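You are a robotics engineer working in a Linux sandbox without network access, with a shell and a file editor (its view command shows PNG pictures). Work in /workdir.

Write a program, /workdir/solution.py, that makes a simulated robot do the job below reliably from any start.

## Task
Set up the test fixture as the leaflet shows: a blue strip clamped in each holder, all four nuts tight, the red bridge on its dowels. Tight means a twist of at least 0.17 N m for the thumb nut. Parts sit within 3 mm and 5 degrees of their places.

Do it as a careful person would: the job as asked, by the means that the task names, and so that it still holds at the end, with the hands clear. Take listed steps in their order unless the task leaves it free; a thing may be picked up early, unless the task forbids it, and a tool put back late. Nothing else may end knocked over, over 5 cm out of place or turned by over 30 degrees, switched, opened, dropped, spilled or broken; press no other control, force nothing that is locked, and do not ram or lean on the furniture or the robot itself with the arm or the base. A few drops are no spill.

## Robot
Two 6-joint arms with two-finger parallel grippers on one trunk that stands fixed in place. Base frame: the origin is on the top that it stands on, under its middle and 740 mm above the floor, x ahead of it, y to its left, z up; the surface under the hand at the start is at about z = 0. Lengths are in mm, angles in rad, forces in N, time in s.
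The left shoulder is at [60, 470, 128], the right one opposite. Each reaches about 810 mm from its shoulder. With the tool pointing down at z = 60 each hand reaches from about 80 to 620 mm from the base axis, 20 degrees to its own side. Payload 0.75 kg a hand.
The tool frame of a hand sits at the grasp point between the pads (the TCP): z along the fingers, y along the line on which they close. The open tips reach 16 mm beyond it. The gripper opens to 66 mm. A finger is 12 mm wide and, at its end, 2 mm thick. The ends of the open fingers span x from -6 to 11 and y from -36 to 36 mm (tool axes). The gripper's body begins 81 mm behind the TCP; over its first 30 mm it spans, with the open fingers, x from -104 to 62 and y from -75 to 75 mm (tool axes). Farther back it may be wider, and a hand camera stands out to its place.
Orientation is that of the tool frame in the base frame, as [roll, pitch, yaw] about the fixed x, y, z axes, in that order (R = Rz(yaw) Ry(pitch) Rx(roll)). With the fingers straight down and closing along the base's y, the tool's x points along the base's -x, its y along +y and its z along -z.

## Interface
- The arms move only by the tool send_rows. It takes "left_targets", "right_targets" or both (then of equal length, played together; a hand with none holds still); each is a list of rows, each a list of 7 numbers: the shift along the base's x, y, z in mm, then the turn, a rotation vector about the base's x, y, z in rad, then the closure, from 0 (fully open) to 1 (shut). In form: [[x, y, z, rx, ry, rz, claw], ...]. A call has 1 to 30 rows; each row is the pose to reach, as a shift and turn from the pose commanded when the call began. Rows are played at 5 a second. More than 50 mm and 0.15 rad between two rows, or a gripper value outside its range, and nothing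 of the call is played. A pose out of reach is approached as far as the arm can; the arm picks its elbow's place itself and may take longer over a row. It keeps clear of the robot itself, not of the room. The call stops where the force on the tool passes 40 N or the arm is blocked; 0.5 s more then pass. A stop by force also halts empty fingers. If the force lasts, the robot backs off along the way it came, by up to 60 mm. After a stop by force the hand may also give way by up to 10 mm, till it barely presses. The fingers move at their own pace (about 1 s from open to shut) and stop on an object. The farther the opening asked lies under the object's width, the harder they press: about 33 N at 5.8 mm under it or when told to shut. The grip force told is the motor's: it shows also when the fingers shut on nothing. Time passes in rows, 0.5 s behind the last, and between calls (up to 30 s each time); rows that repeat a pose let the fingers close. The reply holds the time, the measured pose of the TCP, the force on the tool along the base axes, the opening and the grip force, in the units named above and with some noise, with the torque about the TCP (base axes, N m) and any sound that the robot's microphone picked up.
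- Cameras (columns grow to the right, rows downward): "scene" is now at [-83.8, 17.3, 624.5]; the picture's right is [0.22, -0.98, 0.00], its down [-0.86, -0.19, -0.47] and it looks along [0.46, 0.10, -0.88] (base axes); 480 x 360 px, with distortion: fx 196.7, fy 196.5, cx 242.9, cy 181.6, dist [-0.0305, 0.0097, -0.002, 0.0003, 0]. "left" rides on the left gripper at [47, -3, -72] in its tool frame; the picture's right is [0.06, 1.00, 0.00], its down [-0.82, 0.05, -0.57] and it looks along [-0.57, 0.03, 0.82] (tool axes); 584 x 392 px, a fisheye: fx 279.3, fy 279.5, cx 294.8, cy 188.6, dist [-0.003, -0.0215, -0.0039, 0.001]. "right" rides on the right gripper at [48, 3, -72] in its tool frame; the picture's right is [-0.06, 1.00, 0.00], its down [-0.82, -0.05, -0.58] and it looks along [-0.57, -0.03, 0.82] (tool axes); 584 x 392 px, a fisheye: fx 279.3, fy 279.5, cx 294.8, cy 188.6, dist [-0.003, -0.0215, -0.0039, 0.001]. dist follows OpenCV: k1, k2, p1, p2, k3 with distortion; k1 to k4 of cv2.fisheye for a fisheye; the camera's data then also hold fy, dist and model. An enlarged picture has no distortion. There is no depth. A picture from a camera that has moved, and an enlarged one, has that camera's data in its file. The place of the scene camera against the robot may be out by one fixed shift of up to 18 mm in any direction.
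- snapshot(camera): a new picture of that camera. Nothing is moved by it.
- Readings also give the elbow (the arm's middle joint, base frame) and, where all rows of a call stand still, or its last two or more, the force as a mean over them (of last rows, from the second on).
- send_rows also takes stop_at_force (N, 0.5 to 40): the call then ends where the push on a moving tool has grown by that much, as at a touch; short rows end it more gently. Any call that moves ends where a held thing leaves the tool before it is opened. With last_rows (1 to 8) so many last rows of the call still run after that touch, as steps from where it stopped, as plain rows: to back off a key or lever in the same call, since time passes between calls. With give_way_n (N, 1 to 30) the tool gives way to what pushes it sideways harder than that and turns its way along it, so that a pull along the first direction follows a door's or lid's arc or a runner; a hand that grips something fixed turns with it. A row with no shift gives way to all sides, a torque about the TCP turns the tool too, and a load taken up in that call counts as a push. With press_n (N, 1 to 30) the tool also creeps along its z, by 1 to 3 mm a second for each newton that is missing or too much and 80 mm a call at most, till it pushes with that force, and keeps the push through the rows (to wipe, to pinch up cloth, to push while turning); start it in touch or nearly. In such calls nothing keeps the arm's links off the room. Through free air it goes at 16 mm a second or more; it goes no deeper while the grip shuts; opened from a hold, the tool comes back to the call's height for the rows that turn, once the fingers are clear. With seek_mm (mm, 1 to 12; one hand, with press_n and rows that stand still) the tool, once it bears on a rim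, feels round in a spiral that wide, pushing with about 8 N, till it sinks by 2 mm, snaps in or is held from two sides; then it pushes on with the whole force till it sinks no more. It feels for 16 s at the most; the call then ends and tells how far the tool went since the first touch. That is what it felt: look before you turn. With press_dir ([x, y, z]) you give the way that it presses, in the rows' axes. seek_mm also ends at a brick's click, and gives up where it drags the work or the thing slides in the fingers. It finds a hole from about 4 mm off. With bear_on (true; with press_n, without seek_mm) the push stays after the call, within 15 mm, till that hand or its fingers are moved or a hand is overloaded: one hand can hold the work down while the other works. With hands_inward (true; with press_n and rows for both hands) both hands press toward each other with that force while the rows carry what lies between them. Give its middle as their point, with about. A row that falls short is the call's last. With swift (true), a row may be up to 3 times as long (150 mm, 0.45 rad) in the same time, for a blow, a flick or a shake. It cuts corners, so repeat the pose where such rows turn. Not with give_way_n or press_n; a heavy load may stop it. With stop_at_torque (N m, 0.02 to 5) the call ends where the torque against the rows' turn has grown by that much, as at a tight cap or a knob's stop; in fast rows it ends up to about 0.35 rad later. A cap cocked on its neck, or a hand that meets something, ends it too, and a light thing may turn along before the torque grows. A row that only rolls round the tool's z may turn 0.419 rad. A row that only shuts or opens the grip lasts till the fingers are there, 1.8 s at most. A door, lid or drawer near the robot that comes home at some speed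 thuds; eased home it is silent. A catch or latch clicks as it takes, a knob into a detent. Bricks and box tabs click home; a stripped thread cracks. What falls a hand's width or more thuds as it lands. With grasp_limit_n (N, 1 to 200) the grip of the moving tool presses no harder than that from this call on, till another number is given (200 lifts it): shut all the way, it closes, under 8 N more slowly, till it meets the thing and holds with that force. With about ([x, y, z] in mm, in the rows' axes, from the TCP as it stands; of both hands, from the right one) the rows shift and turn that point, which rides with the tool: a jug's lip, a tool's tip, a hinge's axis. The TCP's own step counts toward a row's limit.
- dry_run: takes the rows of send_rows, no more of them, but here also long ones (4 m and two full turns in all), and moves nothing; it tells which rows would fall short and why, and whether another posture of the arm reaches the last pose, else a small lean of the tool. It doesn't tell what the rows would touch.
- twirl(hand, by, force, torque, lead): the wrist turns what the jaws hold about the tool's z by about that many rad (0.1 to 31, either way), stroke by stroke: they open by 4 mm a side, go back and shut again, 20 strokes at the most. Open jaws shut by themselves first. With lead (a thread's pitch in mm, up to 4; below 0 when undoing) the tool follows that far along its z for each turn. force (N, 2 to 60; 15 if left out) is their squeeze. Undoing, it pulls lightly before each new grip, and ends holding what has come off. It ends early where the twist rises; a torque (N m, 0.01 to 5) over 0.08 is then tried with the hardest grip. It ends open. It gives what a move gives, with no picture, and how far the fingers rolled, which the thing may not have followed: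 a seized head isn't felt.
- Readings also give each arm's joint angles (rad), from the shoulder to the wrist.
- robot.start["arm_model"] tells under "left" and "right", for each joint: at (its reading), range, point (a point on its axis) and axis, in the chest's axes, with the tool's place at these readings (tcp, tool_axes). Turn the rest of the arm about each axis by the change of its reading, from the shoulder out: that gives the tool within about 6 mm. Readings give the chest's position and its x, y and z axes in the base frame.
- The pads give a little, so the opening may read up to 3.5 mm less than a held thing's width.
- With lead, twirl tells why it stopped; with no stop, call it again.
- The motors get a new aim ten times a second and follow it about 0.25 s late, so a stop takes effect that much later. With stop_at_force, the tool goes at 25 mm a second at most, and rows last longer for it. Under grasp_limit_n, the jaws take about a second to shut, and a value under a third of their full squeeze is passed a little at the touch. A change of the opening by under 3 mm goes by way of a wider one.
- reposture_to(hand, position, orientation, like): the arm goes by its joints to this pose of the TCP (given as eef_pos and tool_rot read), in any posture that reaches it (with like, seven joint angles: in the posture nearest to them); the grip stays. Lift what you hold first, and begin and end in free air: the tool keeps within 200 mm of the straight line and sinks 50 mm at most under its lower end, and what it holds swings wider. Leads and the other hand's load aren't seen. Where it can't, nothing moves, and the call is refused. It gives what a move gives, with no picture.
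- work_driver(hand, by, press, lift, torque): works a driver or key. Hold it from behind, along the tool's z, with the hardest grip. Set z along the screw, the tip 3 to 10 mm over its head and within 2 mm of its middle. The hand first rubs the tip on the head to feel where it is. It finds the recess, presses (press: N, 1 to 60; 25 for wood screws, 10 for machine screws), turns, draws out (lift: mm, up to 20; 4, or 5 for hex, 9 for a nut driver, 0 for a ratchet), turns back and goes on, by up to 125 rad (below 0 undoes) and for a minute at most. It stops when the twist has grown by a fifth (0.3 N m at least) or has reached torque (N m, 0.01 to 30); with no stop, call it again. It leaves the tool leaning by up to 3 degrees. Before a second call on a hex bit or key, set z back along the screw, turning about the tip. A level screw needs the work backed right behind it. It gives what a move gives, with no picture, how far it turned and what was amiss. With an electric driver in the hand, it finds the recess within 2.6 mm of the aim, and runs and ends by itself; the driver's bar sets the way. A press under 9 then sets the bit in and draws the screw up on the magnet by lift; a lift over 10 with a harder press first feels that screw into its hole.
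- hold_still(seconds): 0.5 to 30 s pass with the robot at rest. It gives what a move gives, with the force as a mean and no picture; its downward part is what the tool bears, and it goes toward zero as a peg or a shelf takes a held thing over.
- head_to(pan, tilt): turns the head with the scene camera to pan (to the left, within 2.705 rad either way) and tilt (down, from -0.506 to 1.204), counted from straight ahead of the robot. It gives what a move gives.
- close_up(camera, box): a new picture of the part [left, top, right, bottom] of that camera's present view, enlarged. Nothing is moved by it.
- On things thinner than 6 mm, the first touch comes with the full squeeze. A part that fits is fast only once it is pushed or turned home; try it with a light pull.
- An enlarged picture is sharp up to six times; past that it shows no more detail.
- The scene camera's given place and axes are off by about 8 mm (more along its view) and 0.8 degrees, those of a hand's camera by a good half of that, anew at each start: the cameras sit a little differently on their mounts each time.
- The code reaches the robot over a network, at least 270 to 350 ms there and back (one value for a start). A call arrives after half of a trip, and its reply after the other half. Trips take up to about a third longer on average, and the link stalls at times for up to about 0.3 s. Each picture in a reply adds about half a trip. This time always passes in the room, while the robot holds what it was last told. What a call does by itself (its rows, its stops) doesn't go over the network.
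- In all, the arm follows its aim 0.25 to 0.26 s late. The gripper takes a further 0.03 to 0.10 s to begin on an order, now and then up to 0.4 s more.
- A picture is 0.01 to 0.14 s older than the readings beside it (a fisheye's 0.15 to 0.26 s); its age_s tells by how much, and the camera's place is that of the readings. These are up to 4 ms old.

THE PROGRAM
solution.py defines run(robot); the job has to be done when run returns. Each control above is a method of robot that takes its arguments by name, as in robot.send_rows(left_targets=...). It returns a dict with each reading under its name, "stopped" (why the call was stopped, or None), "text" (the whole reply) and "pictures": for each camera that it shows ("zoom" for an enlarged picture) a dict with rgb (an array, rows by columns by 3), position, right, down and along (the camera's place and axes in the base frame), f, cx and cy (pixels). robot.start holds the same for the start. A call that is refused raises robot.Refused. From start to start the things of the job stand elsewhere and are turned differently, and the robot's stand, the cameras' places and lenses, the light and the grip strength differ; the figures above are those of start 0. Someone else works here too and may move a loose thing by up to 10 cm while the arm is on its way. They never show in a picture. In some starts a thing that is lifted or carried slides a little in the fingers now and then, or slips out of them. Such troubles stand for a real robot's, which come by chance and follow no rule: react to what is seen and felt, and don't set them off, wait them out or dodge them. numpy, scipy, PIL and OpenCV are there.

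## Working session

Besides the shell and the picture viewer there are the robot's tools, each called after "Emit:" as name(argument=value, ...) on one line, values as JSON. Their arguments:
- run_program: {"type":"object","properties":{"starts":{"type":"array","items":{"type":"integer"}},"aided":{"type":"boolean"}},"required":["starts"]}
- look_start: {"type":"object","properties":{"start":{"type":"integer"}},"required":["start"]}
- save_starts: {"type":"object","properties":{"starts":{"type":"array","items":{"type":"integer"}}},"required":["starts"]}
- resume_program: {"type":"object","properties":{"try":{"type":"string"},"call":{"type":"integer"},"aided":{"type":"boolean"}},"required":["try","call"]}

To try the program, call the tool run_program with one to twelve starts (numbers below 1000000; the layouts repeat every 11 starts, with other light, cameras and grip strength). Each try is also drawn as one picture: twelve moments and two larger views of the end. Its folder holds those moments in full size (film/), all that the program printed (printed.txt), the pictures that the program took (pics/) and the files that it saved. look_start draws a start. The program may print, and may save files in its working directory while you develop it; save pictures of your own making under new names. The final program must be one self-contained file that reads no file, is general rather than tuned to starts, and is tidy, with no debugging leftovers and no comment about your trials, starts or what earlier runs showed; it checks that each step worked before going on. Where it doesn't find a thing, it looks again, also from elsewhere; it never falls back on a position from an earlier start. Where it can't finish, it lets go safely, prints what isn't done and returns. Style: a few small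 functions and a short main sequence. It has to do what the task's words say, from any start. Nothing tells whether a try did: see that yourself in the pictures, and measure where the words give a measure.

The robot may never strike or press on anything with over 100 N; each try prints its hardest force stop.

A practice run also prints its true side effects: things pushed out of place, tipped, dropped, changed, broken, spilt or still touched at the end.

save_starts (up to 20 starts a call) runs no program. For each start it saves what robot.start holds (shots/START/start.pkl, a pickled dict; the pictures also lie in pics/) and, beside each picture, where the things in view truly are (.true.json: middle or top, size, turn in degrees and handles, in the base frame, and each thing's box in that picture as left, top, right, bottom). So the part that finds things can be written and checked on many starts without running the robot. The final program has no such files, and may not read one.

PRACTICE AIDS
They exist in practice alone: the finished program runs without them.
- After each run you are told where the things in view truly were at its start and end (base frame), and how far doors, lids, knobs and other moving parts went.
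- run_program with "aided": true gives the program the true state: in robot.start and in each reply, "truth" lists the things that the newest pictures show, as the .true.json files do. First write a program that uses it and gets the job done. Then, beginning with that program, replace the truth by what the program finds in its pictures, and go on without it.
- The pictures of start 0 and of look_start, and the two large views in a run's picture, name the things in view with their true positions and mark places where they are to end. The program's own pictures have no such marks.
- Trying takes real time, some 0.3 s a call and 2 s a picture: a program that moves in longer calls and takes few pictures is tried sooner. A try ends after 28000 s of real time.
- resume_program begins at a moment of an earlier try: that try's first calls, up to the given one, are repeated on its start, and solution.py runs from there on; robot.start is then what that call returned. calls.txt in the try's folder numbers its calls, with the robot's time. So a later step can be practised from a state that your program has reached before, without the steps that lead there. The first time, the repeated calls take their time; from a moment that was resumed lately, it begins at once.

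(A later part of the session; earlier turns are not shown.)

```bash
cd /workdir && python3 - <<'E'
import pickle, numpy as np
for s in (6,9):
    L=pickle.load(open(f'runs/009_start{s}/log.pkl','rb'))
    rows=[]
    for e in L['log']:
        if e['call']=='send_rows':
            side='left' if 'left_targets' in e['args'] else 'right'
            r=np.array(e['args'][side+'_targets'][-1])
            if abs(np.linalg.norm(r[3:6])-2.7)<1e-3 and r[6]==1:
                rows.append((e['n'],side,e['reply'][side+'_joint angles'][6],e['reply'][side+'_wrist_torque'][2], r[3:6]/2.7))
    print(s, rows[0])
    print(' '.join(f"{n}:{q:.3f}/{t:.2f}" for n,_,q,t,_ in rows))
    print(L['start']['arm_model']['right']['range'])
E
```

```text
6 (553, 'right', 2.395, 0.11, array([-0.02369584,  0.02889392, -0.99930158]))
553:2.395/0.11 559:2.395/0.06 565:2.395/0.01 571:2.395/0.10 577:2.391/0.12 583:2.395/0.06 589:2.395/0.02 595:2.393/0.05 601:2.393/0.08 607:2.396/0.10 613:2.400/0.00 619:2.396/0.07 625:2.395/0.03 631:2.382/0.19 637:2.328/-0.03 655:2.183/0.11 661:2.185/0.03 667:2.185/0.05 673:2.182/0.09 679:2.178/0.08 685:2.180/0.09 691:2.180/0.08 697:2.182/0.08 703:2.183/0.06 709:2.185/0.04 715:2.185/0.06 721:2.183/0.06 727:2.180/0.04 733:2.182/0.11 739:2.162/-0.01 753:-0.325/0.05 759:-0.328/-0.03 765:-0.332/0.00 771:-0.325/0.06 777:-0.325/0.09 783:-0.321/0.10 789:-0.325/0.07 795:-0.326/0.03 801:-0.325/0.04 807:-0.325/0.06 813:-0.332/0.00 819:-0.326/0.07 825:-0.319/0.05 831:-0.330/0.01 837:-0.283/0.45 853:-0.611/0.09 859:-0.607/0.09 865:-0.611/0.09 871:-0.609/0.12 877:-0.611/0.06 883:-0.620/0.00 889:-0.609/0.12 895:-0.611/0.03 901:-0.613/0.10 907:-0.618/-0.03 913:-0.609/0.11 919:-0.616/-0.06 925:-0.613/-0.01 931:-0.613/0.06 937:-0.585/0.29 943:0.023/0.00
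[[-3.05433, 3.05433], [-1.81514, 1.22173], [0.0, 0.0], [0.03491, 3.10669], [-3.05433, 3.05433], [-1.8326, 2.19911], [-3.05433, 3.05433]]
9 (591, 'right', 2.409, 0.03, array([-0.00717255,  0.0019156 , -0.99997244]))
591:2.409/0.03 597:2.410/0.08 603:2.407/0.07 609:2.409/0.07 615:2.407/0.03 621:2.407/0.09 627:2.407/0.07 633:2.409/0.12 639:2.407/0.05 645:2.409/0.06 651:2.402/0.09 657:2.407/0.10 663:2.405/0.18 669:2.407/0.14 675:2.384/0.36 693:2.189/0.09 699:2.190/0.02 705:2.187/0.07 711:2.190/0.07 717:2.189/0.01 723:2.190/0.08 729:2.187/0.05 735:2.187/0.03 741:2.189/0.09 747:2.185/0.10 753:2.192/0.05 759:2.189/0.03 765:2.187/0.11 771:2.192/0.11 777:2.175/0.00 790:-0.321/0.09 796:-0.323/0.03 802:-0.319/0.08 808:-0.325/0.04 814:-0.321/0.10 820:-0.325/0.07 826:-0.319/0.02 832:-0.325/0.04 838:-0.321/0.08 844:-0.316/0.08 850:-0.307/0.21 856:-0.305/0.28 862:-0.311/0.17 868:-0.311/0.16 874:-0.288/0.37 896:-0.578/0.10 902:-0.574/0.09 908:-0.579/0.00 914:-0.579/0.08 920:-0.588/0.01 926:-0.578/0.07 932:-0.585/0.02 938:-0.581/0.13 944:-0.572/0.11 950:-0.576/0.11 956:-0.569/0.21 962:-0.576/0.13 968:-0.572/0.07 974:-0.571/0.18 980:-0.559/0.26 986:0.649/-0.03
[[-3.05433, 3.05433], [-1.81514, 1.22173], [0.0, 0.0], [0.03491, 3.10669], [-3.05433, 3.05433], [-1.8326, 2.19911], [-3.05433, 3.05433]]
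```

```bash
cd /workdir && mkdir -p exp && cat > exp/e1.py <<'E'
import numpy as np
from scipy.spatial.transform import Rotation
np.set_printoptions(precision=2, suppress=True, linewidth=200)
AX=np.array([-0.02369584,  0.02889392, -0.99930158])
def run(robot):
    st=dict(q=0.)
    def send(rows,tag,**k):
        r=robot.send_rows(right_targets=[[0,0,float(dz),*map(float,AX*a),c] for dz,a,c in rows],**k)
        st['q']+=rows[-1][1]
        q=r['right_joint angles'][6]
        st.setdefault('q0',q-st['q'])
        print(tag,f"t{r['time']:.1f} cmd {st['q']:.2f} lag {st['q']+st['q0']-q:.3f} tq",r['right_wrist_torque'][2],r['right_eef_pos'],'F',r['right_contact_force'],'gap',r['right_finger_gap'],r['stopped'] or '',*[l for l in r["text"].split("\n") if not l.startswith(("left_", "right_", "chest", "head", "time", "stop"))])
        return r
    O=1-33/66
    send([(0,0,1)]*2,'grip')
    for s in range(13):
        push=3 if s<2 else 0
        send([(-push,0,1)]+[(-push,2.7*k/7,1) for k in range(1,8)]+[(-push,2.7,1)],'turn')
        send([(push-.3,0,1),(push-.3,0,O)]+[(push-.3,-2.7*k/7,O) for k in range(1,8)]+[(push-.3,-2.7,O),(push-.3,-2.7,1)],'back')
    for s in range(4):
        p0=None
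        for k in range(18):
            r=send([(0,.15,1)]*3,'fine')
            p=np.array(r['right_eef_pos']); p0=p if p0 is None else p0
            if r['right_wrist_torque'][2]>.45 or np.linalg.norm(p-p0)>5 or r['stopped']: return
        send([(0,0,O)]+[(0,-2.7*k/7,O) for k in range(1,8)]+[(0,-2.7,O),(0,-2.7,1)],'back')
E
cp exp/e1.py solution.py
```

```text
(no output)
```

Emit:
resume_program(try="009_start6", call=550)

```text
start 6: the program ran to its end; ended at 1004 s after 56 calls; force stops 0; side effects: clamp disc is still touched; clamp nut is still touched; picture: runs/010_start6/film.png
truly, at the start (base frame, mm): strip holder middle [-6.0, 250.0, 11.0], turned -98.0 degrees; test strip middle [213.0, 339.0, 21.0], turned -102.0 degrees; clamp disc middle [81.0, -144.0, 9.0], turned -93.0 degrees; clamp disc middle [77.0, -204.0, 9.0], turned -93.0 degrees; strip holder middle [36.0, 353.0, 11.0], turned -82.0 degrees; test strip middle [202.0, 290.0, 21.0], turned -102.0 degrees; clamp disc middle [74.0, -264.0, 9.0], turned -93.0 degrees; clamp disc middle [71.0, -323.0, 9.0], turned -93.0 degrees; shadow bridge middle [197.0, -170.0, 23.0], turned -61.0 degrees; thumb nut middle [15.0, -140.0, 12.0], turned -93.0 degrees; thumb nut middle [11.0, -200.0, 12.0], turned -93.0 degrees; thumb nut middle [8.0, -260.0, 12.0], turned -93.0 degrees; thumb nut middle [5.0, -320.0, 12.0], turned -93.0 degrees; strip carton middle [540.0, 560.0, 23.0], turned -83.0 degrees; strip rest middle [207.0, 314.0, 10.0], turned -102.0 degrees; gear carton middle [540.0, 820.0, 35.0], turned -97.0 degrees
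truly, at the end (base frame, mm): strip holder middle [129.0, -7.0, 55.0], turned -90.0 degrees; test strip middle [129.0, 102.0, 40.0], turned -90.0 degrees; clamp disc middle [180.0, 103.0, 46.0], turned -102.0 degrees; clamp disc middle [80.0, 103.0, 46.0], turned -92.0 degrees; strip holder middle [129.0, 103.0, 33.0], turned -90.0 degrees; test strip middle [129.0, -8.0, 62.0], turned -91.0 degrees; clamp disc middle [180.0, -7.0, 68.0], turned -105.0 degrees; clamp disc middle [81.0, -8.0, 68.0], turned -162.0 degrees; shadow bridge middle [197.0, -170.0, 23.0], turned -61.0 degrees; thumb nut middle [180.0, 102.0, 64.0], turned -115.0 degrees; thumb nut middle [80.0, 102.0, 64.0], turned -107.0 degrees; thumb nut middle [180.0, -8.0, 86.0], turned -123.0 degrees; thumb nut middle [80.0, -8.0, 80.0], turned -178.0 degrees; clamp tray middle [46.0, -231.0, 5.0], turned -94.0 degrees; strip rest middle [207.0, 315.0, 10.0], turned -102.0 degrees; strip carton middle [540.0, 560.0, 23.0], turned -83.0 degrees
0] gap 23.9  right joints allow a turn about the tool's z of: [1.396, -2.793]
fine t979.4 cmd 2.10 lag 0.008 tq 0.1 [74.6, -5.1, 89.6] F [0.2, 9.3, 1.1] gap 23.9  right joints allow a turn about the tool's z of: [1.222, -2.967]
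fine t980.9 cmd 2.25 lag 0.004 tq 0.12 [74.5, -5.0, 89.6] F [0.0, 7.3, -0.5] gap 23.8  right joints allow a turn about the tool's z of: [1.047, -2.967]
fine t982.3 cmd 2.40 lag 0.002 tq 0.08 [74.5, -4.9, 89.5] F [1.4, 7.2, 0.2] gap 23.8  right joints allow a turn about the tool's z of: [0.873, -3.142]
fine t983.8 cmd 2.55 lag 0.009 tq 0.13 [74.6, -4.8, 89.5] F [0.4, 8.0, -0.3] gap 23.8  right joints allow a turn about the tool's z of: [0.698, -3.316]
fine t985.2 cmd 2.70 lag 0.011 tq 0.11 [74.7, -4.7, 89.6] F [1.2, 7.2, 0.1] gap 23.4  right joints allow a turn about the tool's z of: [0.524, -3.491]
back t988.9 cmd -0.00 lag 0.002 tq 0.04 [76.0, -5.9, 89.8] F [1.0, -0.7, 0.0] gap 23.3  right joints allow a turn about the tool's z of: [3.316, -0.873]
fine t990.3 cmd 0.15 lag 0.011 tq 0.13 [76.0, -5.9, 89.8] F [1.1, 1.7, 0.6] gap 23.3  right joints allow a turn about the tool's z of: [3.142, -0.873]
fine t991.8 cmd 0.30 lag 0.016 tq 0.13 [75.9, -5.9, 89.8] F [1.0, -1.2, -1.1] gap 23.3  right joints allow a turn about the tool's z of: [2.967, -1.047]
fine t993.2 cmd 0.45 lag 0.025 tq 0.23 [75.8, -6.0, 89.8] F [1.6, 4.5, 0.0] gap 23.3  right joints allow a turn about the tool's z of: [2.793, -1.222]
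fine t994.7 cmd 0.60 lag 0.040 tq 0.41 [75.7, -6.0, 89.8] F [0.9, 6.5, 0.9] gap 23.3  right joints allow a turn about the tool's z of: [2.618, -1.396]
fine t996.1 cmd 0.75 lag 0.044 tq 0.4 [75.3, -6.5, 89.7] F [0.8, 2.3, 0.2] gap 23.4  right joints allow a turn about the tool's z of: [2.618, -1.571]
fine t997.6 cmd 0.90 lag 0.021 tq 0.2 [74.5, -7.0, 89.9] F [0.0, -0.4, 1.5] gap 23.8  right joints allow a turn about the tool's z of: [2.443, -1.745]
fine t999.0 cmd 1.05 lag 0.026 tq 0.26 [74.1, -7.0, 89.9] F [0.7, 3.1, 2.4] gap 23.8  right joints allow a turn about the tool's z of: [2.269, -1.92]
fine t1000.5 cmd 1.20 lag 0.036 tq 0.28 [72.9, -7.5, 89.8] F [1.0, 1.0, 1.0] gap 23.4  right joints allow a turn about the tool's z of: [2.094, -1.92]
fine t1002.0 cmd 1.35 lag 0.031 tq 0.29 [72.5, -7.1, 89.8] F [1.1, 5.2, 3.0] gap 23.4  right joints allow a turn about the tool's z of: [1.92, -2.094]
fine t1003.5 cmd 1.50 lag 0.019 tq 0.23 [70.9, -7.1, 89.8] F [0.2, -1.6, -0.2] gap 22.8  right joints allow a turn about the tool's z of: [1.745, -2.269]
```

```bash
cd /workdir; cut -c1-100 runs/010_start6/printed.txt | head -48
```

```text
grip t874.0 cmd 0.00 lag 0.000 tq 0.0 [75.6, -5.5, 98.5] F [0.1, -5.6, 2.9] gap 23.2  right joints a
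turn t876.7 cmd 2.70 lag 0.002 tq 0.05 [75.4, -5.4, 97.9] F [1.5, 0.2, 7.2] gap 23.2  right joints a
back t880.5 cmd 0.00 lag -0.003 tq -0.08 [76.1, -7.2, 96.2] F [0.2, -6.0, 0.1] gap 23.5  right joint
turn t883.2 cmd 2.70 lag 0.009 tq 0.04 [74.6, -4.0, 95.5] F [0.1, 0.1, 3.1] gap 23.5  right joints a
back t887.0 cmd 0.00 lag -0.003 tq 0.02 [76.0, -6.7, 95.3] F [0.1, -5.7, 0.4] gap 23.6  right joints
turn t889.6 cmd 2.70 lag 0.007 tq 0.03 [74.3, -4.1, 95.0] F [0.9, 4.4, -0.5] gap 23.3  right joints 
back t893.5 cmd 0.00 lag -0.003 tq -0.02 [75.9, -6.5, 94.9] F [1.1, -6.6, 0.1] gap 23.6  right joint
turn t896.2 cmd 2.70 lag 0.007 tq 0.06 [74.9, -4.7, 94.6] F [-0.2, 2.6, 1.5] gap 23.7  right joints 
back t900.1 cmd 0.00 lag -0.003 tq 0.01 [75.7, -6.2, 94.3] F [-0.2, 0.6, 0.2] gap 23.9  right joints
turn t902.8 cmd 2.70 lag 0.009 tq 0.08 [75.4, -4.9, 94.1] F [1.1, 2.1, 1.4] gap 23.9  right joints a
back t906.6 cmd 0.00 lag -0.003 tq -0.01 [76.0, -6.5, 93.2] F [-0.4, -8.1, -0.1] gap 23.9  right joi
turn t909.2 cmd 2.70 lag 0.011 tq 0.12 [75.1, -4.8, 93.0] F [-0.3, 6.5, 1.3] gap 23.9  right joints 
back t913.1 cmd 0.00 lag 0.000 tq -0.02 [76.1, -6.4, 93.1] F [1.9, -7.2, 0.0] gap 23.2  right joints
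turn t915.7 cmd 2.70 lag 0.009 tq 0.05 [74.9, -4.6, 92.9] F [0.6, 6.7, 0.5] gap 23.1  right joints a
back t919.6 cmd 0.00 lag -0.007 tq -0.01 [75.9, -5.9, 92.7] F [0.9, -0.5, -0.4] gap 23.3  right join
turn t922.2 cmd 2.70 lag 0.006 tq 0.06 [75.5, -4.9, 92.4] F [0.8, 8.6, 0.5] gap 23.3  right joints a
back t926.1 cmd 0.00 lag -0.003 tq 0.0 [75.7, -6.2, 91.9] F [1.1, 0.5, 0.1] gap 23.3  right joints a
turn t928.8 cmd 2.70 lag 0.007 tq 0.11 [75.1, -4.7, 91.8] F [1.0, 7.6, -0.2] gap 23.3  right joints 
back t932.8 cmd 0.00 lag -0.005 tq -0.03 [76.1, -6.3, 91.6] F [-0.3, -4.6, -0.1] gap 23.4  right joi
turn t935.4 cmd 2.70 lag 0.007 tq 0.1 [74.7, -4.2, 91.3] F [0.5, 5.6, 0.1] gap 23.3  right joints al
back t939.3 cmd 0.00 lag -0.005 tq -0.01 [76.0, -6.1, 91.4] F [0.0, -0.2, -0.1] gap 23.4  right join
turn t941.9 cmd 2.70 lag 0.004 tq 0.09 [74.8, -4.7, 91.3] F [0.3, 5.2, -0.3] gap 23.5  right joints 
back t945.8 cmd 0.00 lag -0.001 tq -0.06 [75.9, -5.8, 91.1] F [0.2, 0.0, -0.1] gap 23.7  right joint
turn t948.5 cmd 2.70 lag 0.011 tq 0.03 [75.6, -5.1, 90.6] F [1.3, 1.5, 0.1] gap 23.7  right joints a
back t952.8 cmd 0.00 lag -0.001 tq 0.03 [75.9, -6.4, 90.5] F [0.5, -1.2, 0.7] gap 23.7  right joints
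turn t955.4 cmd 2.70 lag 0.007 tq 0.13 [74.9, -4.5, 90.6] F [0.5, 5.5, 0.2] gap 23.8  right joints a
back t958.9 cmd 0.00 lag -0.010 tq -0.07 [75.9, -6.3, 89.9] F [0.9, 5.8, 2.0] gap 23.7  right joints
fine t960.3 cmd 0.15 lag 0.004 tq 0.03 [75.8, -6.4, 89.9] F [0.6, 1.1, 0.5] gap 23.7  right joints a
fine t961.8 cmd 0.30 lag 0.005 tq -0.01 [75.6, -6.4, 89.9] F [0.8, 3.4, -0.4] gap 23.7  right joints
fine t963.2 cmd 0.45 lag -0.000 tq 0.02 [75.5, -6.4, 89.9] F [-0.2, -0.4, -0.4] gap 23.7  right join
fine t964.7 cmd 0.60 lag 0.004 tq 0.06 [75.4, -6.3, 89.9] F [-0.1, 5.0, 0.4] gap 23.7  right joints 
fine t966.2 cmd 0.75 lag 0.003 tq 0.05 [75.2, -6.3, 89.9] F [0.6, -3.3, -0.1] gap 23.7  right joints
fine t967.6 cmd 0.90 lag 0.007 tq 0.03 [75.1, -6.2, 89.8] F [0.4, 2.8, 0.7] gap 23.7  right joints a
fine t969.1 cmd 1.05 lag 0.003 tq 0.04 [75.0, -6.1, 89.8] F [0.7, 1.3, -0.7] gap 23.7  right joints 
fine t970.6 cmd 1.20 lag 0.007 tq 0.1 [74.9, -6.0, 89.8] F [1.0, 0.8, 0.3] gap 23.7  right joints al
fine t972.1 cmd 1.35 lag 0.007 tq 0.03 [74.8, -5.9, 89.8] F [1.4, 4.0, -0.2] gap 23.9  right joints 
fine t973.6 cmd 1.50 lag 0.008 tq 0.07 [74.7, -5.8, 89.8] F [1.0, 1.8, -0.6] gap 23.9  right joints 
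fine t975.0 cmd 1.65 lag 0.008 tq 0.05 [74.6, -5.5, 89.7] F [0.6, -0.2, 1.0] gap 23.9  right joints 
fine t976.5 cmd 1.80 lag 0.006 tq 0.09 [74.5, -5.4, 89.6] F [0.2, 1.8, 1.4] gap 23.9  right joints a
fine t977.9 cmd 1.95 lag 0.008 tq 0.07 [74.5, -5.3, 89.6] F [1.3, 2.8, 0.0] gap 23.9  right joints a
fine t979.4 cmd 2.10 lag 0.008 tq 0.1 [74.6, -5.1, 89.6] F [0.2, 9.3, 1.1] gap 23.9  right joints al
fine t980.9 cmd 2.25 lag 0.004 tq 0.12 [74.5, -5.0, 89.6] F [0.0, 7.3, -0.5] gap 23.8  right joints 
fine t982.3 cmd 2.40 lag 0.002 tq 0.08 [74.5, -4.9, 89.5] F [1.4, 7.2, 0.2] gap 23.8  right joints a
fine t983.8 cmd 2.55 lag 0.009 tq 0.13 [74.6, -4.8, 89.5] F [0.4, 8.0, -0.3] gap 23.8  right joints 
fine t985.2 cmd 2.70 lag 0.011 tq 0.11 [74.7, -4.7, 89.6] F [1.2, 7.2, 0.1] gap 23.4  right joints a
back t988.9 cmd -0.00 lag 0.002 tq 0.04 [76.0, -5.9, 89.8] F [1.0, -0.7, 0.0] gap 23.3  right joints
fine t990.3 cmd 0.15 lag 0.011 tq 0.13 [76.0, -5.9, 89.8] F [1.1, 1.7, 0.6] gap 23.3  right joints a
fine t991.8 cmd 0.30 lag 0.016 tq 0.13 [75.9, -5.9, 89.8] F [1.0, -1.2, -1.1] gap 23.3  right joints
```

```bash
cd /workdir && for d in runs/00[5-9]*; do echo -n "$d "; grep -E "grip [lr] " $d/printed.txt | awk '{for(i=1;i<=NF;i++) if($i=="gap" && $(i+2)>10) printf "%s ", $(i+2)}' | cut -c1-60; echo; done; cat > exp/e2.py <<'E'
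import numpy as np
np.set_printoptions(precision=2, suppress=True, linewidth=200)
AX=np.array([-0.02369584,  0.02889392, -0.99930158])
def run(robot):
    st=dict(q=0.)
    def send(rows,tag,**k):
        r=robot.send_rows(right_targets=[[0,0,float(dz),*map(float,AX*a),c] for dz,a,c in rows],**k)
        st['q']+=rows[-1][1]
        q=r['right_joint angles'][6]
        st.setdefault('q0',q-st['q'])
        st['at']=q-st['q0']
        print(tag,f"t{r['time']:.1f} cmd {st['q']:.2f} at {st['at']:.3f} tq",r['right_wrist_torque'][2],r['right_eef_pos'],'F',r['right_contact_force'],'gap',r['right_finger_gap'],r['stopped'] or '',*[l for l in r["text"].split("\n") if not l.startswith(("left", "right", "chest", "head", "time", "stop"))])
        if r['stopped']: st['q']=st['at']
        return r
    O=1-33/66
    send([(0,0,1)]*2,'grip')
    stops=0
    for s in range(20):
        push=3 if s<2 else 0
        n,by=(7,2.7) if not stops else (7,.7)
        r=send([(-push,0,1)]+[(-push,by*k/n,1) for k in range(1,n+1)]+[(-push,by,1)],'turn',stop_at_torque=.2)
        stops+=bool(r['stopped'])
        b=st['q']
        send([(push,0,1),(push,0,O)]+[(push,-b*k/7,O) for k in range(1,8)]+[(push,-b,O),(push,-b,1)],'back')
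        if stops==3: break
    for k in range(8):
        send([(0,-.05,1)]*3,'undo')
E
cp exp/e2.py solution.py
```

```text
runs/005_start4 
runs/006_start1 
runs/007_start2 
runs/007_start4 
runs/007_start5 
runs/008_start2 32.9 32.8 

runs/008_start5 32.7 

runs/008_start6 31.5 

runs/008_start9 33.3 34.0 33.1 33.0 32.6 32.3 32.9 32.8 

runs/009_start2 33.0 32.8 33.0 32.7 32.9 32.5 

runs/009_start6 32.2 31.6 31.9 32.3 32.0 31.6 32.3 32.1 32.7 31.9 31.9 32.1 

runs/009_start9 33.1 32.6 33.1 33.0 32.6 32.7 32.5 33.2 33.5 32.9 33.2 33.1 
```

Emit:
resume_program(try="009_start6", call=550)

```text
start 6: the program ran to its end; ended at 995 s after 43 calls; force stops 0; side effects: clamp nut is still touched; picture: runs/011_start6/film.png
truly, at the start (base frame, mm): strip holder middle [-6.0, 250.0, 11.0], turned -98.0 degrees; test strip middle [213.0, 339.0, 21.0], turned -102.0 degrees; clamp disc middle [81.0, -144.0, 9.0], turned -93.0 degrees; clamp disc middle [77.0, -204.0, 9.0], turned -93.0 degrees; strip holder middle [36.0, 353.0, 11.0], turned -82.0 degrees; test strip middle [202.0, 290.0, 21.0], turned -102.0 degrees; clamp disc middle [74.0, -264.0, 9.0], turned -93.0 degrees; clamp disc middle [71.0, -323.0, 9.0], turned -93.0 degrees; shadow bridge middle [197.0, -170.0, 23.0], turned -61.0 degrees; thumb nut middle [15.0, -140.0, 12.0], turned -93.0 degrees; thumb nut middle [11.0, -200.0, 12.0], turned -93.0 degrees; thumb nut middle [8.0, -260.0, 12.0], turned -93.0 degrees; thumb nut middle [5.0, -320.0, 12.0], turned -93.0 degrees; strip carton middle [540.0, 560.0, 23.0], turned -83.0 degrees; strip rest middle [207.0, 314.0, 10.0], turned -102.0 degrees; gear carton middle [540.0, 820.0, 35.0], turned -97.0 degrees
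truly, at the end (base frame, mm): strip holder middle [129.0, -7.0, 55.0], turned -90.0 degrees; test strip middle [129.0, 102.0, 40.0], turned -90.0 degrees; clamp disc middle [180.0, 103.0, 46.0], turned -102.0 degrees; clamp disc middle [80.0, 103.0, 46.0], turned -92.0 degrees; strip holder middle [129.0, 103.0, 33.0], turned -90.0 degrees; test strip middle [129.0, -8.0, 62.0], turned -91.0 degrees; clamp disc middle [180.0, -7.0, 68.0], turned -105.0 degrees; clamp disc middle [80.0, -8.0, 68.0], turned -93.0 degrees; shadow bridge middle [197.0, -170.0, 23.0], turned -61.0 degrees; thumb nut middle [180.0, 102.0, 64.0], turned -115.0 degrees; thumb nut middle [80.0, 102.0, 64.0], turned -107.0 degrees; thumb nut middle [180.0, -8.0, 86.0], turned -123.0 degrees; thumb nut middle [80.0, -8.0, 80.0], turned -131.0 degrees; clamp tray middle [46.0, -231.0, 5.0], turned -94.0 degrees; strip rest middle [207.0, 315.0, 10.0], turned -102.0 degrees; leaflet middle [462.0, 50.0, 133.0], turned -95.0 degrees
.9 cmd 0.00 at 0.005 tq -0.03 [76.0, -6.8, 93.4] F [0.6, 3.4, 0.0] gap 23.2 
turn t936.6 cmd 2.70 at 2.694 tq 0.05 [74.4, -4.1, 93.4] F [0.3, 3.0, -0.7] gap 23.2 
back t940.5 cmd 0.00 at 0.005 tq 0.01 [76.1, -6.7, 93.5] F [1.3, 4.5, 0.5] gap 23.5 
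turn t943.2 cmd 2.70 at 2.691 tq 0.09 [74.6, -4.4, 93.2] F [0.3, -1.3, 0.2] gap 23.2 
back t947.0 cmd 0.00 at 0.005 tq -0.03 [75.9, -6.1, 93.4] F [0.5, 4.2, -0.1] gap 23.2 
turn t949.7 cmd 2.70 at 2.694 tq 0.08 [74.9, -4.5, 93.1] F [0.1, -0.9, -0.8] gap 23.1 
back t954.1 cmd 0.00 at 0.001 tq -0.06 [75.9, -5.8, 93.0] F [0.7, 9.1, 1.0] gap 23.7 
turn t956.8 cmd 2.70 at 2.691 tq 0.05 [74.9, -4.4, 92.9] F [0.9, 5.9, 0.5] gap 23.4 
back t960.6 cmd 0.00 at 0.007 tq -0.02 [75.9, -6.8, 93.3] F [0.1, 4.1, 0.5] gap 23.5 
turn t963.3 cmd 2.70 at 2.694 tq 0.0 [74.4, -3.9, 93.2] F [0.4, 1.9, -0.5] gap 23.2 
back t967.1 cmd 0.00 at 0.005 tq -0.06 [75.9, -6.1, 93.3] F [0.0, 4.1, -0.4] gap 23.6 
turn t969.2 cmd 2.70 at 1.157 tq -0.23 [72.6, -8.0, 93.0] F [-1.7, -7.9, 0.8] gap 22.9 stopped in row 5 (right hand): the torque grew by the amount asked; the commanded pose is now the measured one
back t973.0 cmd 0.00 at -0.021 tq -0.01 [75.9, -6.2, 93.2] F [0.6, 5.6, 1.1] gap 23.2 
turn t974.5 cmd 0.70 at 0.064 tq -0.14 [76.2, -7.0, 93.2] F [-0.9, -8.0, -0.7] gap 23.1 stopped in row 4 (right hand): the torque grew by the amount asked; the commanded pose is now the measured one
back t978.1 cmd 0.00 at -0.023 tq 0.01 [76.2, -6.9, 93.2] F [0.4, 4.9, 2.4] gap 23.3 
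turn t979.8 cmd 0.70 at 0.115 tq -0.11 [76.2, -7.8, 93.3] F [-0.2, -7.8, 0.9] gap 23.3 stopped in row 4 (right hand): the torque grew by the amount asked; the commanded pose is now the measured one
back t983.6 cmd 0.00 at -0.016 tq 0.05 [75.9, -7.0, 93.4] F [0.0, 5.3, 2.9] gap 23.3 
undo t985.0 cmd -0.05 at -0.039 tq -0.22 [76.0, -6.9, 93.4] F [-1.2, 3.5, 0.9] gap 23.3 
undo t986.5 cmd -0.10 at -0.081 tq -0.28 [76.0, -6.9, 93.4] F [-0.4, 3.8, 1.5] gap 23.4 
undo t988.0 cmd -0.15 at -0.128 tq -0.3 [76.1, -6.9, 93.4] F [0.0, 3.9, 0.1] gap 23.4 
undo t989.4 cmd -0.20 at -0.187 tq -0.26 [76.2, -6.9, 93.4] F [-0.3, 4.3, 2.1] gap 23.4 
undo t990.9 cmd -0.25 at -0.245 tq -0.2 [76.3, -6.9, 93.4] F [-0.4, 2.8, 1.9] gap 23.4 
undo t992.3 cmd -0.30 at -0.294 tq -0.19 [76.4, -6.8, 93.4] F [-0.7, 3.7, 2.3] gap 23.4 
undo t993.8 cmd -0.35 at -0.346 tq -0.13 [76.4, -6.8, 93.4] F [0.3, 4.3, 1.0] gap 23.4 
undo t995.2 cmd -0.40 at -0.404 tq -0.09 [76.5, -6.9, 93.2] F [-0.1, 11.1, 4.1] gap 23.4
```

```bash
cd /workdir; cut -c1-250 runs/011_start6/printed.txt | head -48
```

```text
grip t874.0 cmd 0.00 at 0.000 tq 0.0 [75.6, -5.5, 98.5] F [0.1, -5.6, 2.9] gap 23.2 
turn t877.2 cmd 2.70 at 2.696 tq 0.03 [75.6, -5.3, 98.0] F [1.2, 2.4, 8.6] gap 23.2 
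back t880.6 cmd 0.00 at 0.008 tq -0.07 [75.8, -6.6, 96.8] F [0.2, -6.2, 0.7] gap 23.5 
turn t884.1 cmd 2.70 at 2.694 tq 0.02 [75.1, -4.5, 96.1] F [0.8, 2.8, 5.2] gap 23.5 
back t887.9 cmd 0.00 at 0.008 tq -0.02 [76.1, -6.6, 96.2] F [0.3, -5.9, 0.0] gap 23.3 
turn t890.5 cmd 2.70 at 2.691 tq 0.04 [74.7, -4.2, 96.0] F [0.1, -5.9, 0.1] gap 23.2 
back t894.4 cmd 0.00 at 0.001 tq -0.02 [75.9, -6.4, 95.8] F [0.0, -5.3, 0.6] gap 23.6 
turn t897.0 cmd 2.70 at 2.691 tq 0.11 [74.5, -3.9, 95.4] F [0.2, 4.2, -0.2] gap 23.1 
back t901.0 cmd 0.00 at 0.003 tq -0.05 [76.0, -6.5, 95.5] F [0.1, -5.5, -0.6] gap 23.5 
turn t903.7 cmd 2.70 at 2.696 tq 0.08 [74.6, -4.2, 95.1] F [-0.1, 4.7, 1.0] gap 23.1 
back t907.6 cmd 0.00 at 0.001 tq -0.03 [75.8, -5.9, 94.8] F [0.4, 0.0, -0.6] gap 24.0 
turn t910.2 cmd 2.70 at 2.693 tq 0.1 [75.3, -4.9, 94.4] F [1.1, 3.2, 0.3] gap 24.0 
back t914.0 cmd 0.00 at 0.005 tq -0.04 [76.0, -6.2, 94.4] F [0.8, 5.6, 3.2] gap 24.1 
turn t916.7 cmd 2.70 at 2.694 tq 0.08 [74.9, -4.9, 94.1] F [0.1, 1.2, 0.0] gap 24.1 
back t920.5 cmd 0.00 at 0.001 tq -0.06 [76.1, -6.2, 94.0] F [1.7, 5.4, 2.5] gap 24.0 
turn t923.2 cmd 2.70 at 2.687 tq 0.08 [74.8, -4.6, 93.8] F [0.2, 1.0, 0.4] gap 24.0 
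back t927.1 cmd 0.00 at 0.005 tq 0.04 [75.9, -6.3, 93.4] F [1.1, -0.4, 0.1] gap 23.4 
turn t929.7 cmd 2.70 at 2.693 tq 0.07 [75.0, -4.9, 93.5] F [0.3, 3.6, 1.0] gap 23.3 
back t933.9 cmd 0.00 at 0.005 tq -0.03 [76.0, -6.8, 93.4] F [0.6, 3.4, 0.0] gap 23.2 
turn t936.6 cmd 2.70 at 2.694 tq 0.05 [74.4, -4.1, 93.4] F [0.3, 3.0, -0.7] gap 23.2 
back t940.5 cmd 0.00 at 0.005 tq 0.01 [76.1, -6.7, 93.5] F [1.3, 4.5, 0.5] gap 23.5 
turn t943.2 cmd 2.70 at 2.691 tq 0.09 [74.6, -4.4, 93.2] F [0.3, -1.3, 0.2] gap 23.2 
back t947.0 cmd 0.00 at 0.005 tq -0.03 [75.9, -6.1, 93.4] F [0.5, 4.2, -0.1] gap 23.2 
turn t949.7 cmd 2.70 at 2.694 tq 0.08 [74.9, -4.5, 93.1] F [0.1, -0.9, -0.8] gap 23.1 
back t954.1 cmd 0.00 at 0.001 tq -0.06 [75.9, -5.8, 93.0] F [0.7, 9.1, 1.0] gap 23.7 
turn t956.8 cmd 2.70 at 2.691 tq 0.05 [74.9, -4.4, 92.9] F [0.9, 5.9, 0.5] gap 23.4 
back t960.6 cmd 0.00 at 0.007 tq -0.02 [75.9, -6.8, 93.3] F [0.1, 4.1, 0.5] gap 23.5 
turn t963.3 cmd 2.70 at 2.694 tq 0.0 [74.4, -3.9, 93.2] F [0.4, 1.9, -0.5] gap 23.2 
back t967.1 cmd 0.00 at 0.005 tq -0.06 [75.9, -6.1, 93.3] F [0.0, 4.1, -0.4] gap 23.6 
turn t969.2 cmd 2.70 at 1.157 tq -0.23 [72.6, -8.0, 93.0] F [-1.7, -7.9, 0.8] gap 22.9 stopped in row 5 (right hand): the torque grew by the amount asked; the commanded pose is now the measured one
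back t973.0 cmd 0.00 at -0.021 tq -0.01 [75.9, -6.2, 93.2] F [0.6, 5.6, 1.1] gap 23.2 
turn t974.5 cmd 0.70 at 0.064 tq -0.14 [76.2, -7.0, 93.2] F [-0.9, -8.0, -0.7] gap 23.1 stopped in row 4 (right hand): the torque grew by the amount asked; the commanded pose is now the measured one
back t978.1 cmd 0.00 at -0.023 tq 0.01 [76.2, -6.9, 93.2] F [0.4, 4.9, 2.4] gap 23.3 
turn t979.8 cmd 0.70 at 0.115 tq -0.11 [76.2, -7.8, 93.3] F [-0.2, -7.8, 0.9] gap 23.3 stopped in row 4 (right hand): the torque grew by the amount asked; the commanded pose is now the measured one
back t983.6 cmd 0.00 at -0.016 tq 0.05 [75.9, -7.0, 93.4] F [0.0, 5.3, 2.9] gap 23.3 
undo t985.0 cmd -0.05 at -0.039 tq -0.22 [76.0, -6.9, 93.4] F [-1.2, 3.5, 0.9] gap 23.3 
undo t986.5 cmd -0.10 at -0.081 tq -0.28 [76.0, -6.9, 93.4] F [-0.4, 3.8, 1.5] gap 23.4 
undo t988.0 cmd -0.15 at -0.128 tq -0.3 [76.1, -6.9, 93.4] F [0.0, 3.9, 0.1] gap 23.4 
undo t989.4 cmd -0.20 at -0.187 tq -0.26 [76.2, -6.9, 93.4] F [-0.3, 4.3, 2.1] gap 23.4 
undo t990.9 cmd -0.25 at -0.245 tq -0.2 [76.3, -6.9, 93.4] F [-0.4, 2.8, 1.9] gap 23.4 
undo t992.3 cmd -0.30 at -0.294 tq -0.19 [76.4, -6.8, 93.4] F [-0.7, 3.7, 2.3] gap 23.4 
undo t993.8 cmd -0.35 at -0.346 tq -0.13 [76.4, -6.8, 93.4] F [0.3, 4.3, 1.0] gap 23.4 
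undo t995.2 cmd -0.40 at -0.404 tq -0.09 [76.5, -6.9, 93.2] F [-0.1, 11.1, 4.1] gap 23.4 
```

```bash
cd /workdir && awk '/===== strip [^h]/{c++} c==1' runs/009_start2/printed.txt | cut -c1-170 | sed -n '18,75p'
```

```text
  #135 t236 move r [  0.8  -1.2 -18.5] -> [  15.8 -192.8   45.1] [-0.1  0.  22.8] F [-1.2, 1.6, 5.0] gap 32.8 0.0 
  #136 t237 step_down r [ 0.4 -0.4 -6. ] -> [  15.9 -193.9   39.2] [-0.1 -0.  22.8] F [-0.8, 1.7, 4.1] gap 32.8 0.1 
  #137 t239 step_down r [ 0.3  0.4 -4.5] -> [  16.8 -194.    34. ] [-0.2 -0.1 22.4] F [-0.2, 0.3, 3.7] gap 32.8 0.0 
  #138 t240 step_down r [-0.4  0.5 -0.4] -> [  16.8 -194.3   33.1] [-0.5 -0.1 22.3] F [-0.7, -0.2, 3.8] gap 32.8 0.1 
  #139 t242 step_down r [-0.4  0.7 -0. ] -> [  17.1 -192.8   33. ] [ 0.1 -0.1 22.5] F [-2.0, 5.3, 2.7] gap 32.8 0.0 
  #140 t243 step_down r [-0.6 -0.4 -0. ] -> [  17.1 -193.    32.8] [-0.  -0.1 22.5] F [0.0, 2.0, 4.1] gap 32.8 0.0 
  #141 t245 step_down r [-0.6 -0.3 -0. ] -> [  16.2 -193.2   32.7] [ 0.   0.2 22.5] F [-1.1, 0.3, 4.2] gap 32.8 0.1 
  #142 t246 grip r [0. 0. 0.] -> [  15.5 -193.4   32.5] [ 0.   0.4 22.6] F [-0.3, 1.4, 4.8] gap 17.8 32.7 
  #143 t249 move r [  2.    0.3 101.2] -> [  16.1 -196.6  126.4] [-1.4  0.7 22.2] F [0.7, -0.6, -8.3] gap 17.8 33.0 
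  #144 t251 move r [123.8  -1.3   0.1] -> [ 136.8 -197.   130.7] [-0.1  0.8 22.2] F [-2.3, -8.8, -2.6] gap 17.8 33.2 
  #145 t254 move r [-13.6 249.1  -5.9] -> [131.7  54.  120.7] [-0.6 -0.3 -0.1] F [-1.7, -22.3, -5.7] gap 17.8 33.1 
  #146 t255 move r [ -3.3  -2.6 -11.1] -> [129.5  52.5 100.5] [-0.9 -0.1 -0.9] F [1.9, 25.0, 3.1] gap 17.8 33.0 
  #147 close_up see_held
      fit base plate score 0.63 size 3199 d [-0.05  0.01 -0.84 -0.03  0.01  0.12] at [124.71  -6.56  -0.84]
      fit strip score 0.98 size 348 d [ 0.41 -0.18  0.61 -0.17 -0.33  0.02] at [127.02  52.07  88.51]
  #148 t258 move r [-1.6 -0.9 -8.4] -> [127.7  51.4  90.7] [-0.3  0.3 -1. ] F [3.2, 26.3, 0.8] gap 17.8 32.9 
  #149 t259 step_down r [ 0.2  0.1 -4.5] -> [127.7  51.1  86.6] [-0.2  0.3 -0.9] F [2.4, 21.6, -1.1] gap 17.8 32.8 
  #150 t260 step_down r [ 0.2  0.3 -1.2] -> [127.3  52.   86.2] [ 0.2  0.2 -0.6] F [2.7, 24.7, 0.6] gap 17.8 32.7 
  #151 t262 step_down r [ 0.6 -0.3 -0.8] -> [127.2  51.1  84.7] [ 0.   0.2 -0.4] F [2.3, 24.5, 0.9] gap 17.8 32.7 
  #152 t264 step_down r [0.6 0.4 0. ] -> [127.1  51.   84.9] [ 0.   0.2 -0.4] F [2.2, 22.9, 0.0] gap 17.8 34.0 
  #153 t265 step_down r [0.6 0.5 0. ] -> [128.5  50.8  85.2] [ 0.  -0.2 -0.4] F [1.3, 13.7, -2.1] gap 17.8 32.9 
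  #154 t266 step_down r [-0.5  0.6 -0.1] -> [128.6  51.   85.7] [ 0.2 -0.2 -0.4] F [0.0, -2.8, -5.1] gap 17.8 33.2 
  #155 t268 step_down r [-0.5  0.4 -0.5] -> [127.6  52.   85.9] [ 0.4  0.1 -0.7] F [1.8, 16.7, -0.5] gap 17.8 33.6 
  #156 t269 step_down r [ 0.3 -0.4 -0.7] -> [127.6  52.4  86.1] [ 0.7  0.1 -0.7] F [1.9, 16.9, -0.4] gap 17.8 33.3 
  #157 t271 step_down r [ 0.3 -0.8 -0.8] -> [127.4  51.7  84.5] [ 0.5  0.1 -0.7] F [1.0, 22.8, 1.2] gap 17.8 32.8 
  #158 t272 step_down r [ 0.4 -0.1  0. ] -> [128.8  51.4  84.5] [ 0.6 -0.3 -0.6] F [1.8, 20.0, 0.8] gap 17.8 33.2 
  #159 t274 step_down r [-0.7  0.  -0. ] -> [128.7  51.4  84.7] [ 0.5 -0.3 -0.7] F [0.4, 7.1, -2.1] gap 17.8 32.5 
  #160 t275 step_down r [-0.6  0.  -0. ] -> [127.5  51.6  85.1] [ 0.7  0.1 -0.7] F [0.9, 6.6, -2.6] gap 17.8 32.9 
  #161 close_up see_held
      fit base plate score 0.59 size 2777 d [ 0.22 -0.04 -0.14  0.08 -0.01 -0.01] at [124.98  -6.62  -0.14]
      fit strip score 0.99 size 348 d [ 0.47  0.03 -0.06 -0.14  0.01 -0.02] at [125.12  51.75  72.31]
  #162 t278 step_down r [ 0.2 -0.2 -3.3] -> [127.4  52.3  85.6] [ 0.8 -0.  -0.4] F [2.5, 17.8, 1.1] gap 17.8 33.6 
  #163 t279 step_down r [ 0.  -0.7 -3.6] -> [127.2  51.1  82.2] [ 0.6  0.1 -0.5] F [1.5, 16.9, 2.4] gap 17.8 33.2 
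  #164 t281 step_down r [ 0.3  0.2 -0.9] -> [127.2  51.   82.2] [ 0.6  0.1 -0.5] F [0.1, 6.3, -0.6] gap 17.8 32.5 
  #165 t282 step_down r [ 0.3  0.3 -0.9] -> [127.2  51.   82.2] [ 0.6  0.1 -0.5] F [0.7, 9.9, 1.2] gap 17.8 33.0 
  #166 t284 step_down r [ 0.3  0.3 -0.9] -> [127.2  51.5  82.2] [ 0.7  0.  -0.5] F [0.6, 6.1, 0.0] gap 17.8 33.0 
  #167 t285 step_down r [ 0.2 -0.1 -0.8] -> [127.4  51.4  82.1] [ 0.7  0.  -0.8] F [-0.2, 4.8, 1.0] gap 17.8 33.0 
  #168 t286 step_down r [ 0. -0. -3.] -> [128.9  52.   79.1] [ 1.1 -0.4 -0.7] F [1.6, 12.0, 3.4] gap 17.8 33.6 
    [ 1.55  0.68  4.91  0.8  -0.71 -0.08] 3.4
  #169 t288 step_down r [-0.9 -0.4 -3.1] -> [128.8  51.4  76.1] [ 1.1 -0.2 -1. ] F [3.1, 17.7, 5.9] gap 17.8 33.1 
    [ 1.4   0.09  1.91  0.79 -0.55 -0.4 ] 5.9
  #170 t289 step_down r [-0.  0. -3.] -> [128.7  51.5  76.1] [ 1.3 -0.2 -0.9] F [1.4, 14.3, 9.4] gap 17.8 33.3 
    [ 1.31  0.28  1.98  1.02 -0.55 -0.35] 9.4
  #171 t291 step_down r [-0.  0. -3.] -> [128.8  51.5  76.1] [ 1.4 -0.2 -1. ] F [1.7, 13.1, 10.9] gap 17.8 33.0 
    [ 1.32  0.29  1.98  1.08 -0.55 -0.35] 10.9
  #172 t298 wiggle r [ 0. -0.  0.] -> [128.3  52.1  75.9] [ 1.7  0.  -0.8] F [0.0, -2.8, 5.0] gap 17.8 33.1 
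  #173 t299 step_down r [-0.  0. -3.] -> [128.3  52.1  75.8] [ 1.7  0.  -0.8] F [0.9, 2.8, 7.3] gap 17.8 32.8 
    [ 0.77  0.98  1.62  1.43 -0.33 -0.24] 7.3
  #174 t301 step_down r [-0.  0. -3.] -> [128.2  52.2  75.8] [ 1.7  0.  -0.8] F [2.0, 9.8, 12.8] gap 17.8 33.2 
    [ 0.67  1.09  1.62  1.43 -0.33 -0.24] 12.8
  #175 t302 step_down r [-0.  0. -3.] -> [128.2  52.2  75.8] [ 1.8  0.  -0.8] F [0.3, 2.2, 16.7] gap 17.8 33.3 
    [ 0.71  1.09  1.62  1.49 -0.33 -0.25] 16.7
  #176 t304 grip r [0. 0. 0.] -> [128.3  55.2  71.7] [ 2.4 -0.1 -0.9] F [0.1, 5.1, 8.5] gap 32.4 0.1 
  #177 t306 move r [ 0.3  0.1 55. ] -> [127.7  48.7 101. ] [-0.6  0.2 -0.9] F [0.0, 0.2, -8.0] gap 32.7 0.1 
  #178 close_up check_seat
      fit base plate score 0.59 size 3744 d [ 0.15  0.39  0.09  0.14 -0.1  -0.02] at [124.91  -6.19   0.09]
      fit strip score 1.01 size 399 d [ 0.92  0.18  2.19 -0.06 -1.58 -0.23] at [126.29  51.6   63.39]
seated strip [ 0.92  0.18  2.19 -0.06 -1.57 -0.23] 1.01
```

```bash
cd /workdir && for s in 009_start6 009_start9 008_start9 009_start2; do echo "--- $s"; awk '/=====/{n=$2" "$3} /^    \[/{last=$0} /wiggle/{print n, "WIGGLE at", last} /^seated/{print n,"last",last; print "        ",$0}' runs/$s/printed.txt | cut -c1-150; done
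```

```text
--- 009_start6
strip holder last     [-1.13  0.27 -0.17 -0.38  0.35 -0.4 ] 13.2
         seated strip holder [-1.16  0.59  0.37 -0.15  0.45 -0.36] 0.74
strip holder last     [-0.57 -1.13 -0.32 -0.87  0.58  0.16] 14.8
         seated strip holder [-0.53  0.54  0.53 -0.82  0.7   0.08] 0.68
strip [199.94 last     [-0.45 -0.43 -0.88  0.14 -0.03 -0.15] 15.6
         seated strip [-0.46 -0.37 -0.24 -0.01  0.41 -0.27] 1.02
strip [210.62 last     [ 0.4  -1.15 -0.8  -0.79  0.21  0.01] 20.4
         seated strip [ 0.17 -0.43  0.58  0.04  0.67 -0.19] 1.01
clamp disc last     [ 1.07  1.2  -1.93  0.52 -0.1   0.24] 11.7
         seated clamp disc [ 0.47  0.43 -1.63 -1.21  1.1   0.04] 0.82
clamp disc last     [ 0.68  0.86 -0.14  0.56  0.22 -0.09] 12.2
         seated clamp disc [ 0.1  -0.19  0.55 -1.12  0.5  -0.01] 0.81
clamp disc last     [ 0.69  0.56 -2.16  0.17 -0.14  0.31] 14.7
         seated clamp disc [ 0.19 -0.07 -1.14 -0.35 -0.36  0.02] 0.76
clamp disc last     [ 0.44  0.68 -1.02  0.39 -1.09 -0.11] 15.6
         seated clamp disc [ 0.21 -0.25 -0.64 -1.3  -0.75 -0.01] 0.75
thumb nut last     [ 1.42  1.32 -1.75  1.   -0.56  0.1 ] 15.4
         seated thumb nut [ 1.09  0.77 -1.64  0.51 -1.   -0.06] 0.85
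thumb nut last     [ 0.72  1.63 -0.68  0.45  0.24 -0.06] 13.5
         seated thumb nut [ 0.14  0.92 -0.86  1.19  0.16  0.03] 0.86
thumb nut last     [ 0.89  0.2  -1.08 -0.33 -0.25  0.16] 16.2
         seated thumb nut [ 1.04  0.01 -1.17  0.19 -0.73  0.03] 0.83
thumb nut last     [ 0.67  0.35 -0.93 -0.29 -0.04 -0.23] 15.6
         seated thumb nut [ 0.44  0.26 -1.19  0.33 -0.56  0.03] 0.8
tighten  last     [ 0.67  0.35 -0.93 -0.29 -0.04 -0.23] 15.6
         seated thumb nut [ 0.02 -1.38 -1.6  -0.58  0.41  0.01] 0.81
bridge [ last     [0.47 0.62 0.38 1.27 0.23 0.08] 14.2
         seated bridge [0.15 0.14 0.16 0.42 0.29 0.12] 0.93
--- 009_start9
strip holder last     [-0.1  -0.22  0.29 -0.3   0.31 -0.15] 13.0
         seated strip holder [ 0.15 -0.22  0.48  0.04  0.53 -0.16] 0.74
strip holder last     [ 0.25  0.67 -0.25 -0.31  0.16  0.36] 16.4
         seated strip holder [0.29 0.61 0.01 0.25 0.59 0.48] 0.72
strip [177.6 last     [ 0.17 -0.61  0.01 -0.33 -0.17 -0.04] 17.3
         seated strip [-0.   -0.15  0.56  0.05 -0.25 -0.19] 1.02
strip [184.12 last     [ 0.53 -0.65  0.04 -0.09 -0.08  0.37] 21.0
         seated strip [ 0.69 -0.76  0.78  0.1  -0.28  0.14] 1.01
clamp disc last     [-0.33  1.68  0.02 -0.09 -0.05  0.35] 12.4
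         seated clamp disc [-0.46  0.96 -0.38  0.29 -0.43  0.03] 0.66
clamp disc last     [-0.45  2.36 -1.44  1.42 -0.71  0.13] 13.5
         seated clamp disc [-0.16  0.98 -0.47 -0.58  0.45 -0.  ] 0.73
clamp disc last     [ 0.    0.5  -1.45  1.03  0.07 -0.01] 15.5
         seated clamp disc [ 0.08  0.15 -0.48  0.1  -0.27  0.  ] 0.73
clamp disc last     [-0.42  0.74 -1.12  0.18 -0.93  0.17] 14.8
         seated clamp disc [-0.05  0.32 -0.29  0.12 -0.77 -0.02] 0.74
thumb nut last     [ 0.71  2.21 -0.68  1.48 -0.39 -0.01] 13.9
         seated thumb nut [ 0.27  1.22 -0.8  -0.07 -0.28  0.  ] 0.77
thumb nut last     [-0.45  1.67 -0.71  0.43 -0.02 -0.05] 15.1
         seated thumb nut [-0.24  1.95 -1.06  0.34 -0.51 -0.09] 0.79
thumb nut last     [-0.22 -0.13 -0.5  -0.16  0.25 -0.08] 16.2
         seated thumb nut [-0.14 -0.2  -0.45  0.18  0.5   0.04] 0.73
thumb nut last     [ 0.19  0.05 -0.48  0.11  0.29  0.05] 14.3
         seated thumb nut [-0.1   0.07 -0.74  0.22 -0.55 -0.03] 0.74
tighten  last     [ 0.19  0.05 -0.48  0.11  0.29  0.05] 14.3
         seated thumb nut [-0.02 -0.54 -0.36 -1.37 -0.9  -0.04] 0.71
tighten  last     [ 0.19  0.05 -0.48  0.11  0.29  0.05] 14.3
         seated thumb nut [-0.45 -0.65 -2.52 -0.93  0.54 -0.03] 0.83
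bridge [ last     [-0.08  0.79  0.4   0.46 -0.52 -0.03] 14.2
         seated bridge [-0.37  0.92  0.19  0.59 -0.23  0.03] 0.91
--- 008_start9
strip holder last     [ 0.05 -0.6   0.14 -0.02  0.37  0.24] 19.5
         seated strip holder [ 0.2  -0.53  0.42  0.17  0.54  0.29] 0.72
strip holder last     [-0.1  -0.27  0.48 -0.72  0.41  0.25] 11.3
         seated strip holder [1.05 1.33 0.65 0.15 0.16 0.24] 0.69
strip [177.6 WIGGLE at     [-0.04 -2.47  4.59 -0.95 -0.11 -0.33] 15.7
strip [177.6 last     [ 0.14 -0.58 -0.33 -0.83 -0.25 -0.1 ] 20.1
         seated strip [ 0.43  0.08  0.56  0.   -0.23 -0.  ] 1.01
strip [184.12 last     [ 0.59 -0.12 -0.29 -0.39 -0.13 -0.13] 15.3
         seated strip [ 0.29 -0.22  0.34  0.02 -0.3  -0.02] 1.02
clamp disc last     [-0.4   0.44 -0.43 -0.2  -0.25 -0.04] 11.3
         seated clamp disc [-0.34 -0.35 -0.2   0.59 -0.22  0.02] 0.68
clamp disc last     [-0.81  0.84 -1.34  0.31 -0.5   0.56] 13.9
         seated clamp disc [-0.34  0.08 -0.42 -0.53  0.61  0.  ] 0.74
clamp disc last     [-0.32 -0.05 -1.2   0.83 -0.07 -0.05] 15.0
         seated clamp disc [-0.31 -0.35 -0.63  0.39 -0.56 -0.04] 0.73
--- 009_start2
strip holder last     [-0.14  0.02  0.57  0.58 -0.24 -0.28] 11.3
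         seated strip holder [ 0.35 -0.03 -0.02 -0.14 -0.37 -0.34] 0.68
strip holder last     [ 0.44  0.32  0.12  0.18  0.02 -0.04] 14.1
         seated strip holder [ 1.14  0.51 -0.8  -0.1  -0.65  0.04] 0.68
strip [ WIGGLE at     [ 1.32  0.29  1.98  1.08 -0.55 -0.35] 10.9
strip [ last     [ 0.71  1.09  1.62  1.49 -0.33 -0.25] 16.7
         seated strip [ 0.92  0.18  2.19 -0.06 -1.57 -0.23] 1.01
strip [ WIGGLE at     [-0.29  1.28  6.9   0.43  2.49  0.12] 10.2
strip [ WIGGLE at     [0.2  1.17 6.45 0.42 0.05 0.  ] 17.5
```

```bash
cd /workdir && cat > exp/e3.py <<'E'
import numpy as np
np.set_printoptions(precision=3, suppress=True, linewidth=200)
def run(robot):
    def send(row,tag,**k):
        r=robot.send_rows(right_targets=[[*map(float,row),1]]*4,**k)
        print(tag,r['right_eef_pos'],'F',r['right_contact_force'],'T',r['right_wrist_torque'],np.array(r['right_joint angles'])[[0,1,3,4,5,6]],r['stopped'] or '')
    def sway(dx,dy):
        tilt=np.array([dy,-dx,0])/216
        return np.r_[np.cross(tilt,[0,0,-200]),tilt]
    send(np.zeros(6),'grip')
    for d in (3,3,3,-9): send(sway(0,d),f'sway y {d}')
    for d in (3,3,3,-9): send(sway(d,0),f'sway x {d}')
    for d in (5,5,-10): send(np.r_[d,0,0,0,0,0],f'shift x {d}')
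    for d in (5,5,-10): send(np.r_[0,d,0,0,0,0],f'shift y {d}')
E
cp exp/e3.py solution.py
```

```text
(no output)
```

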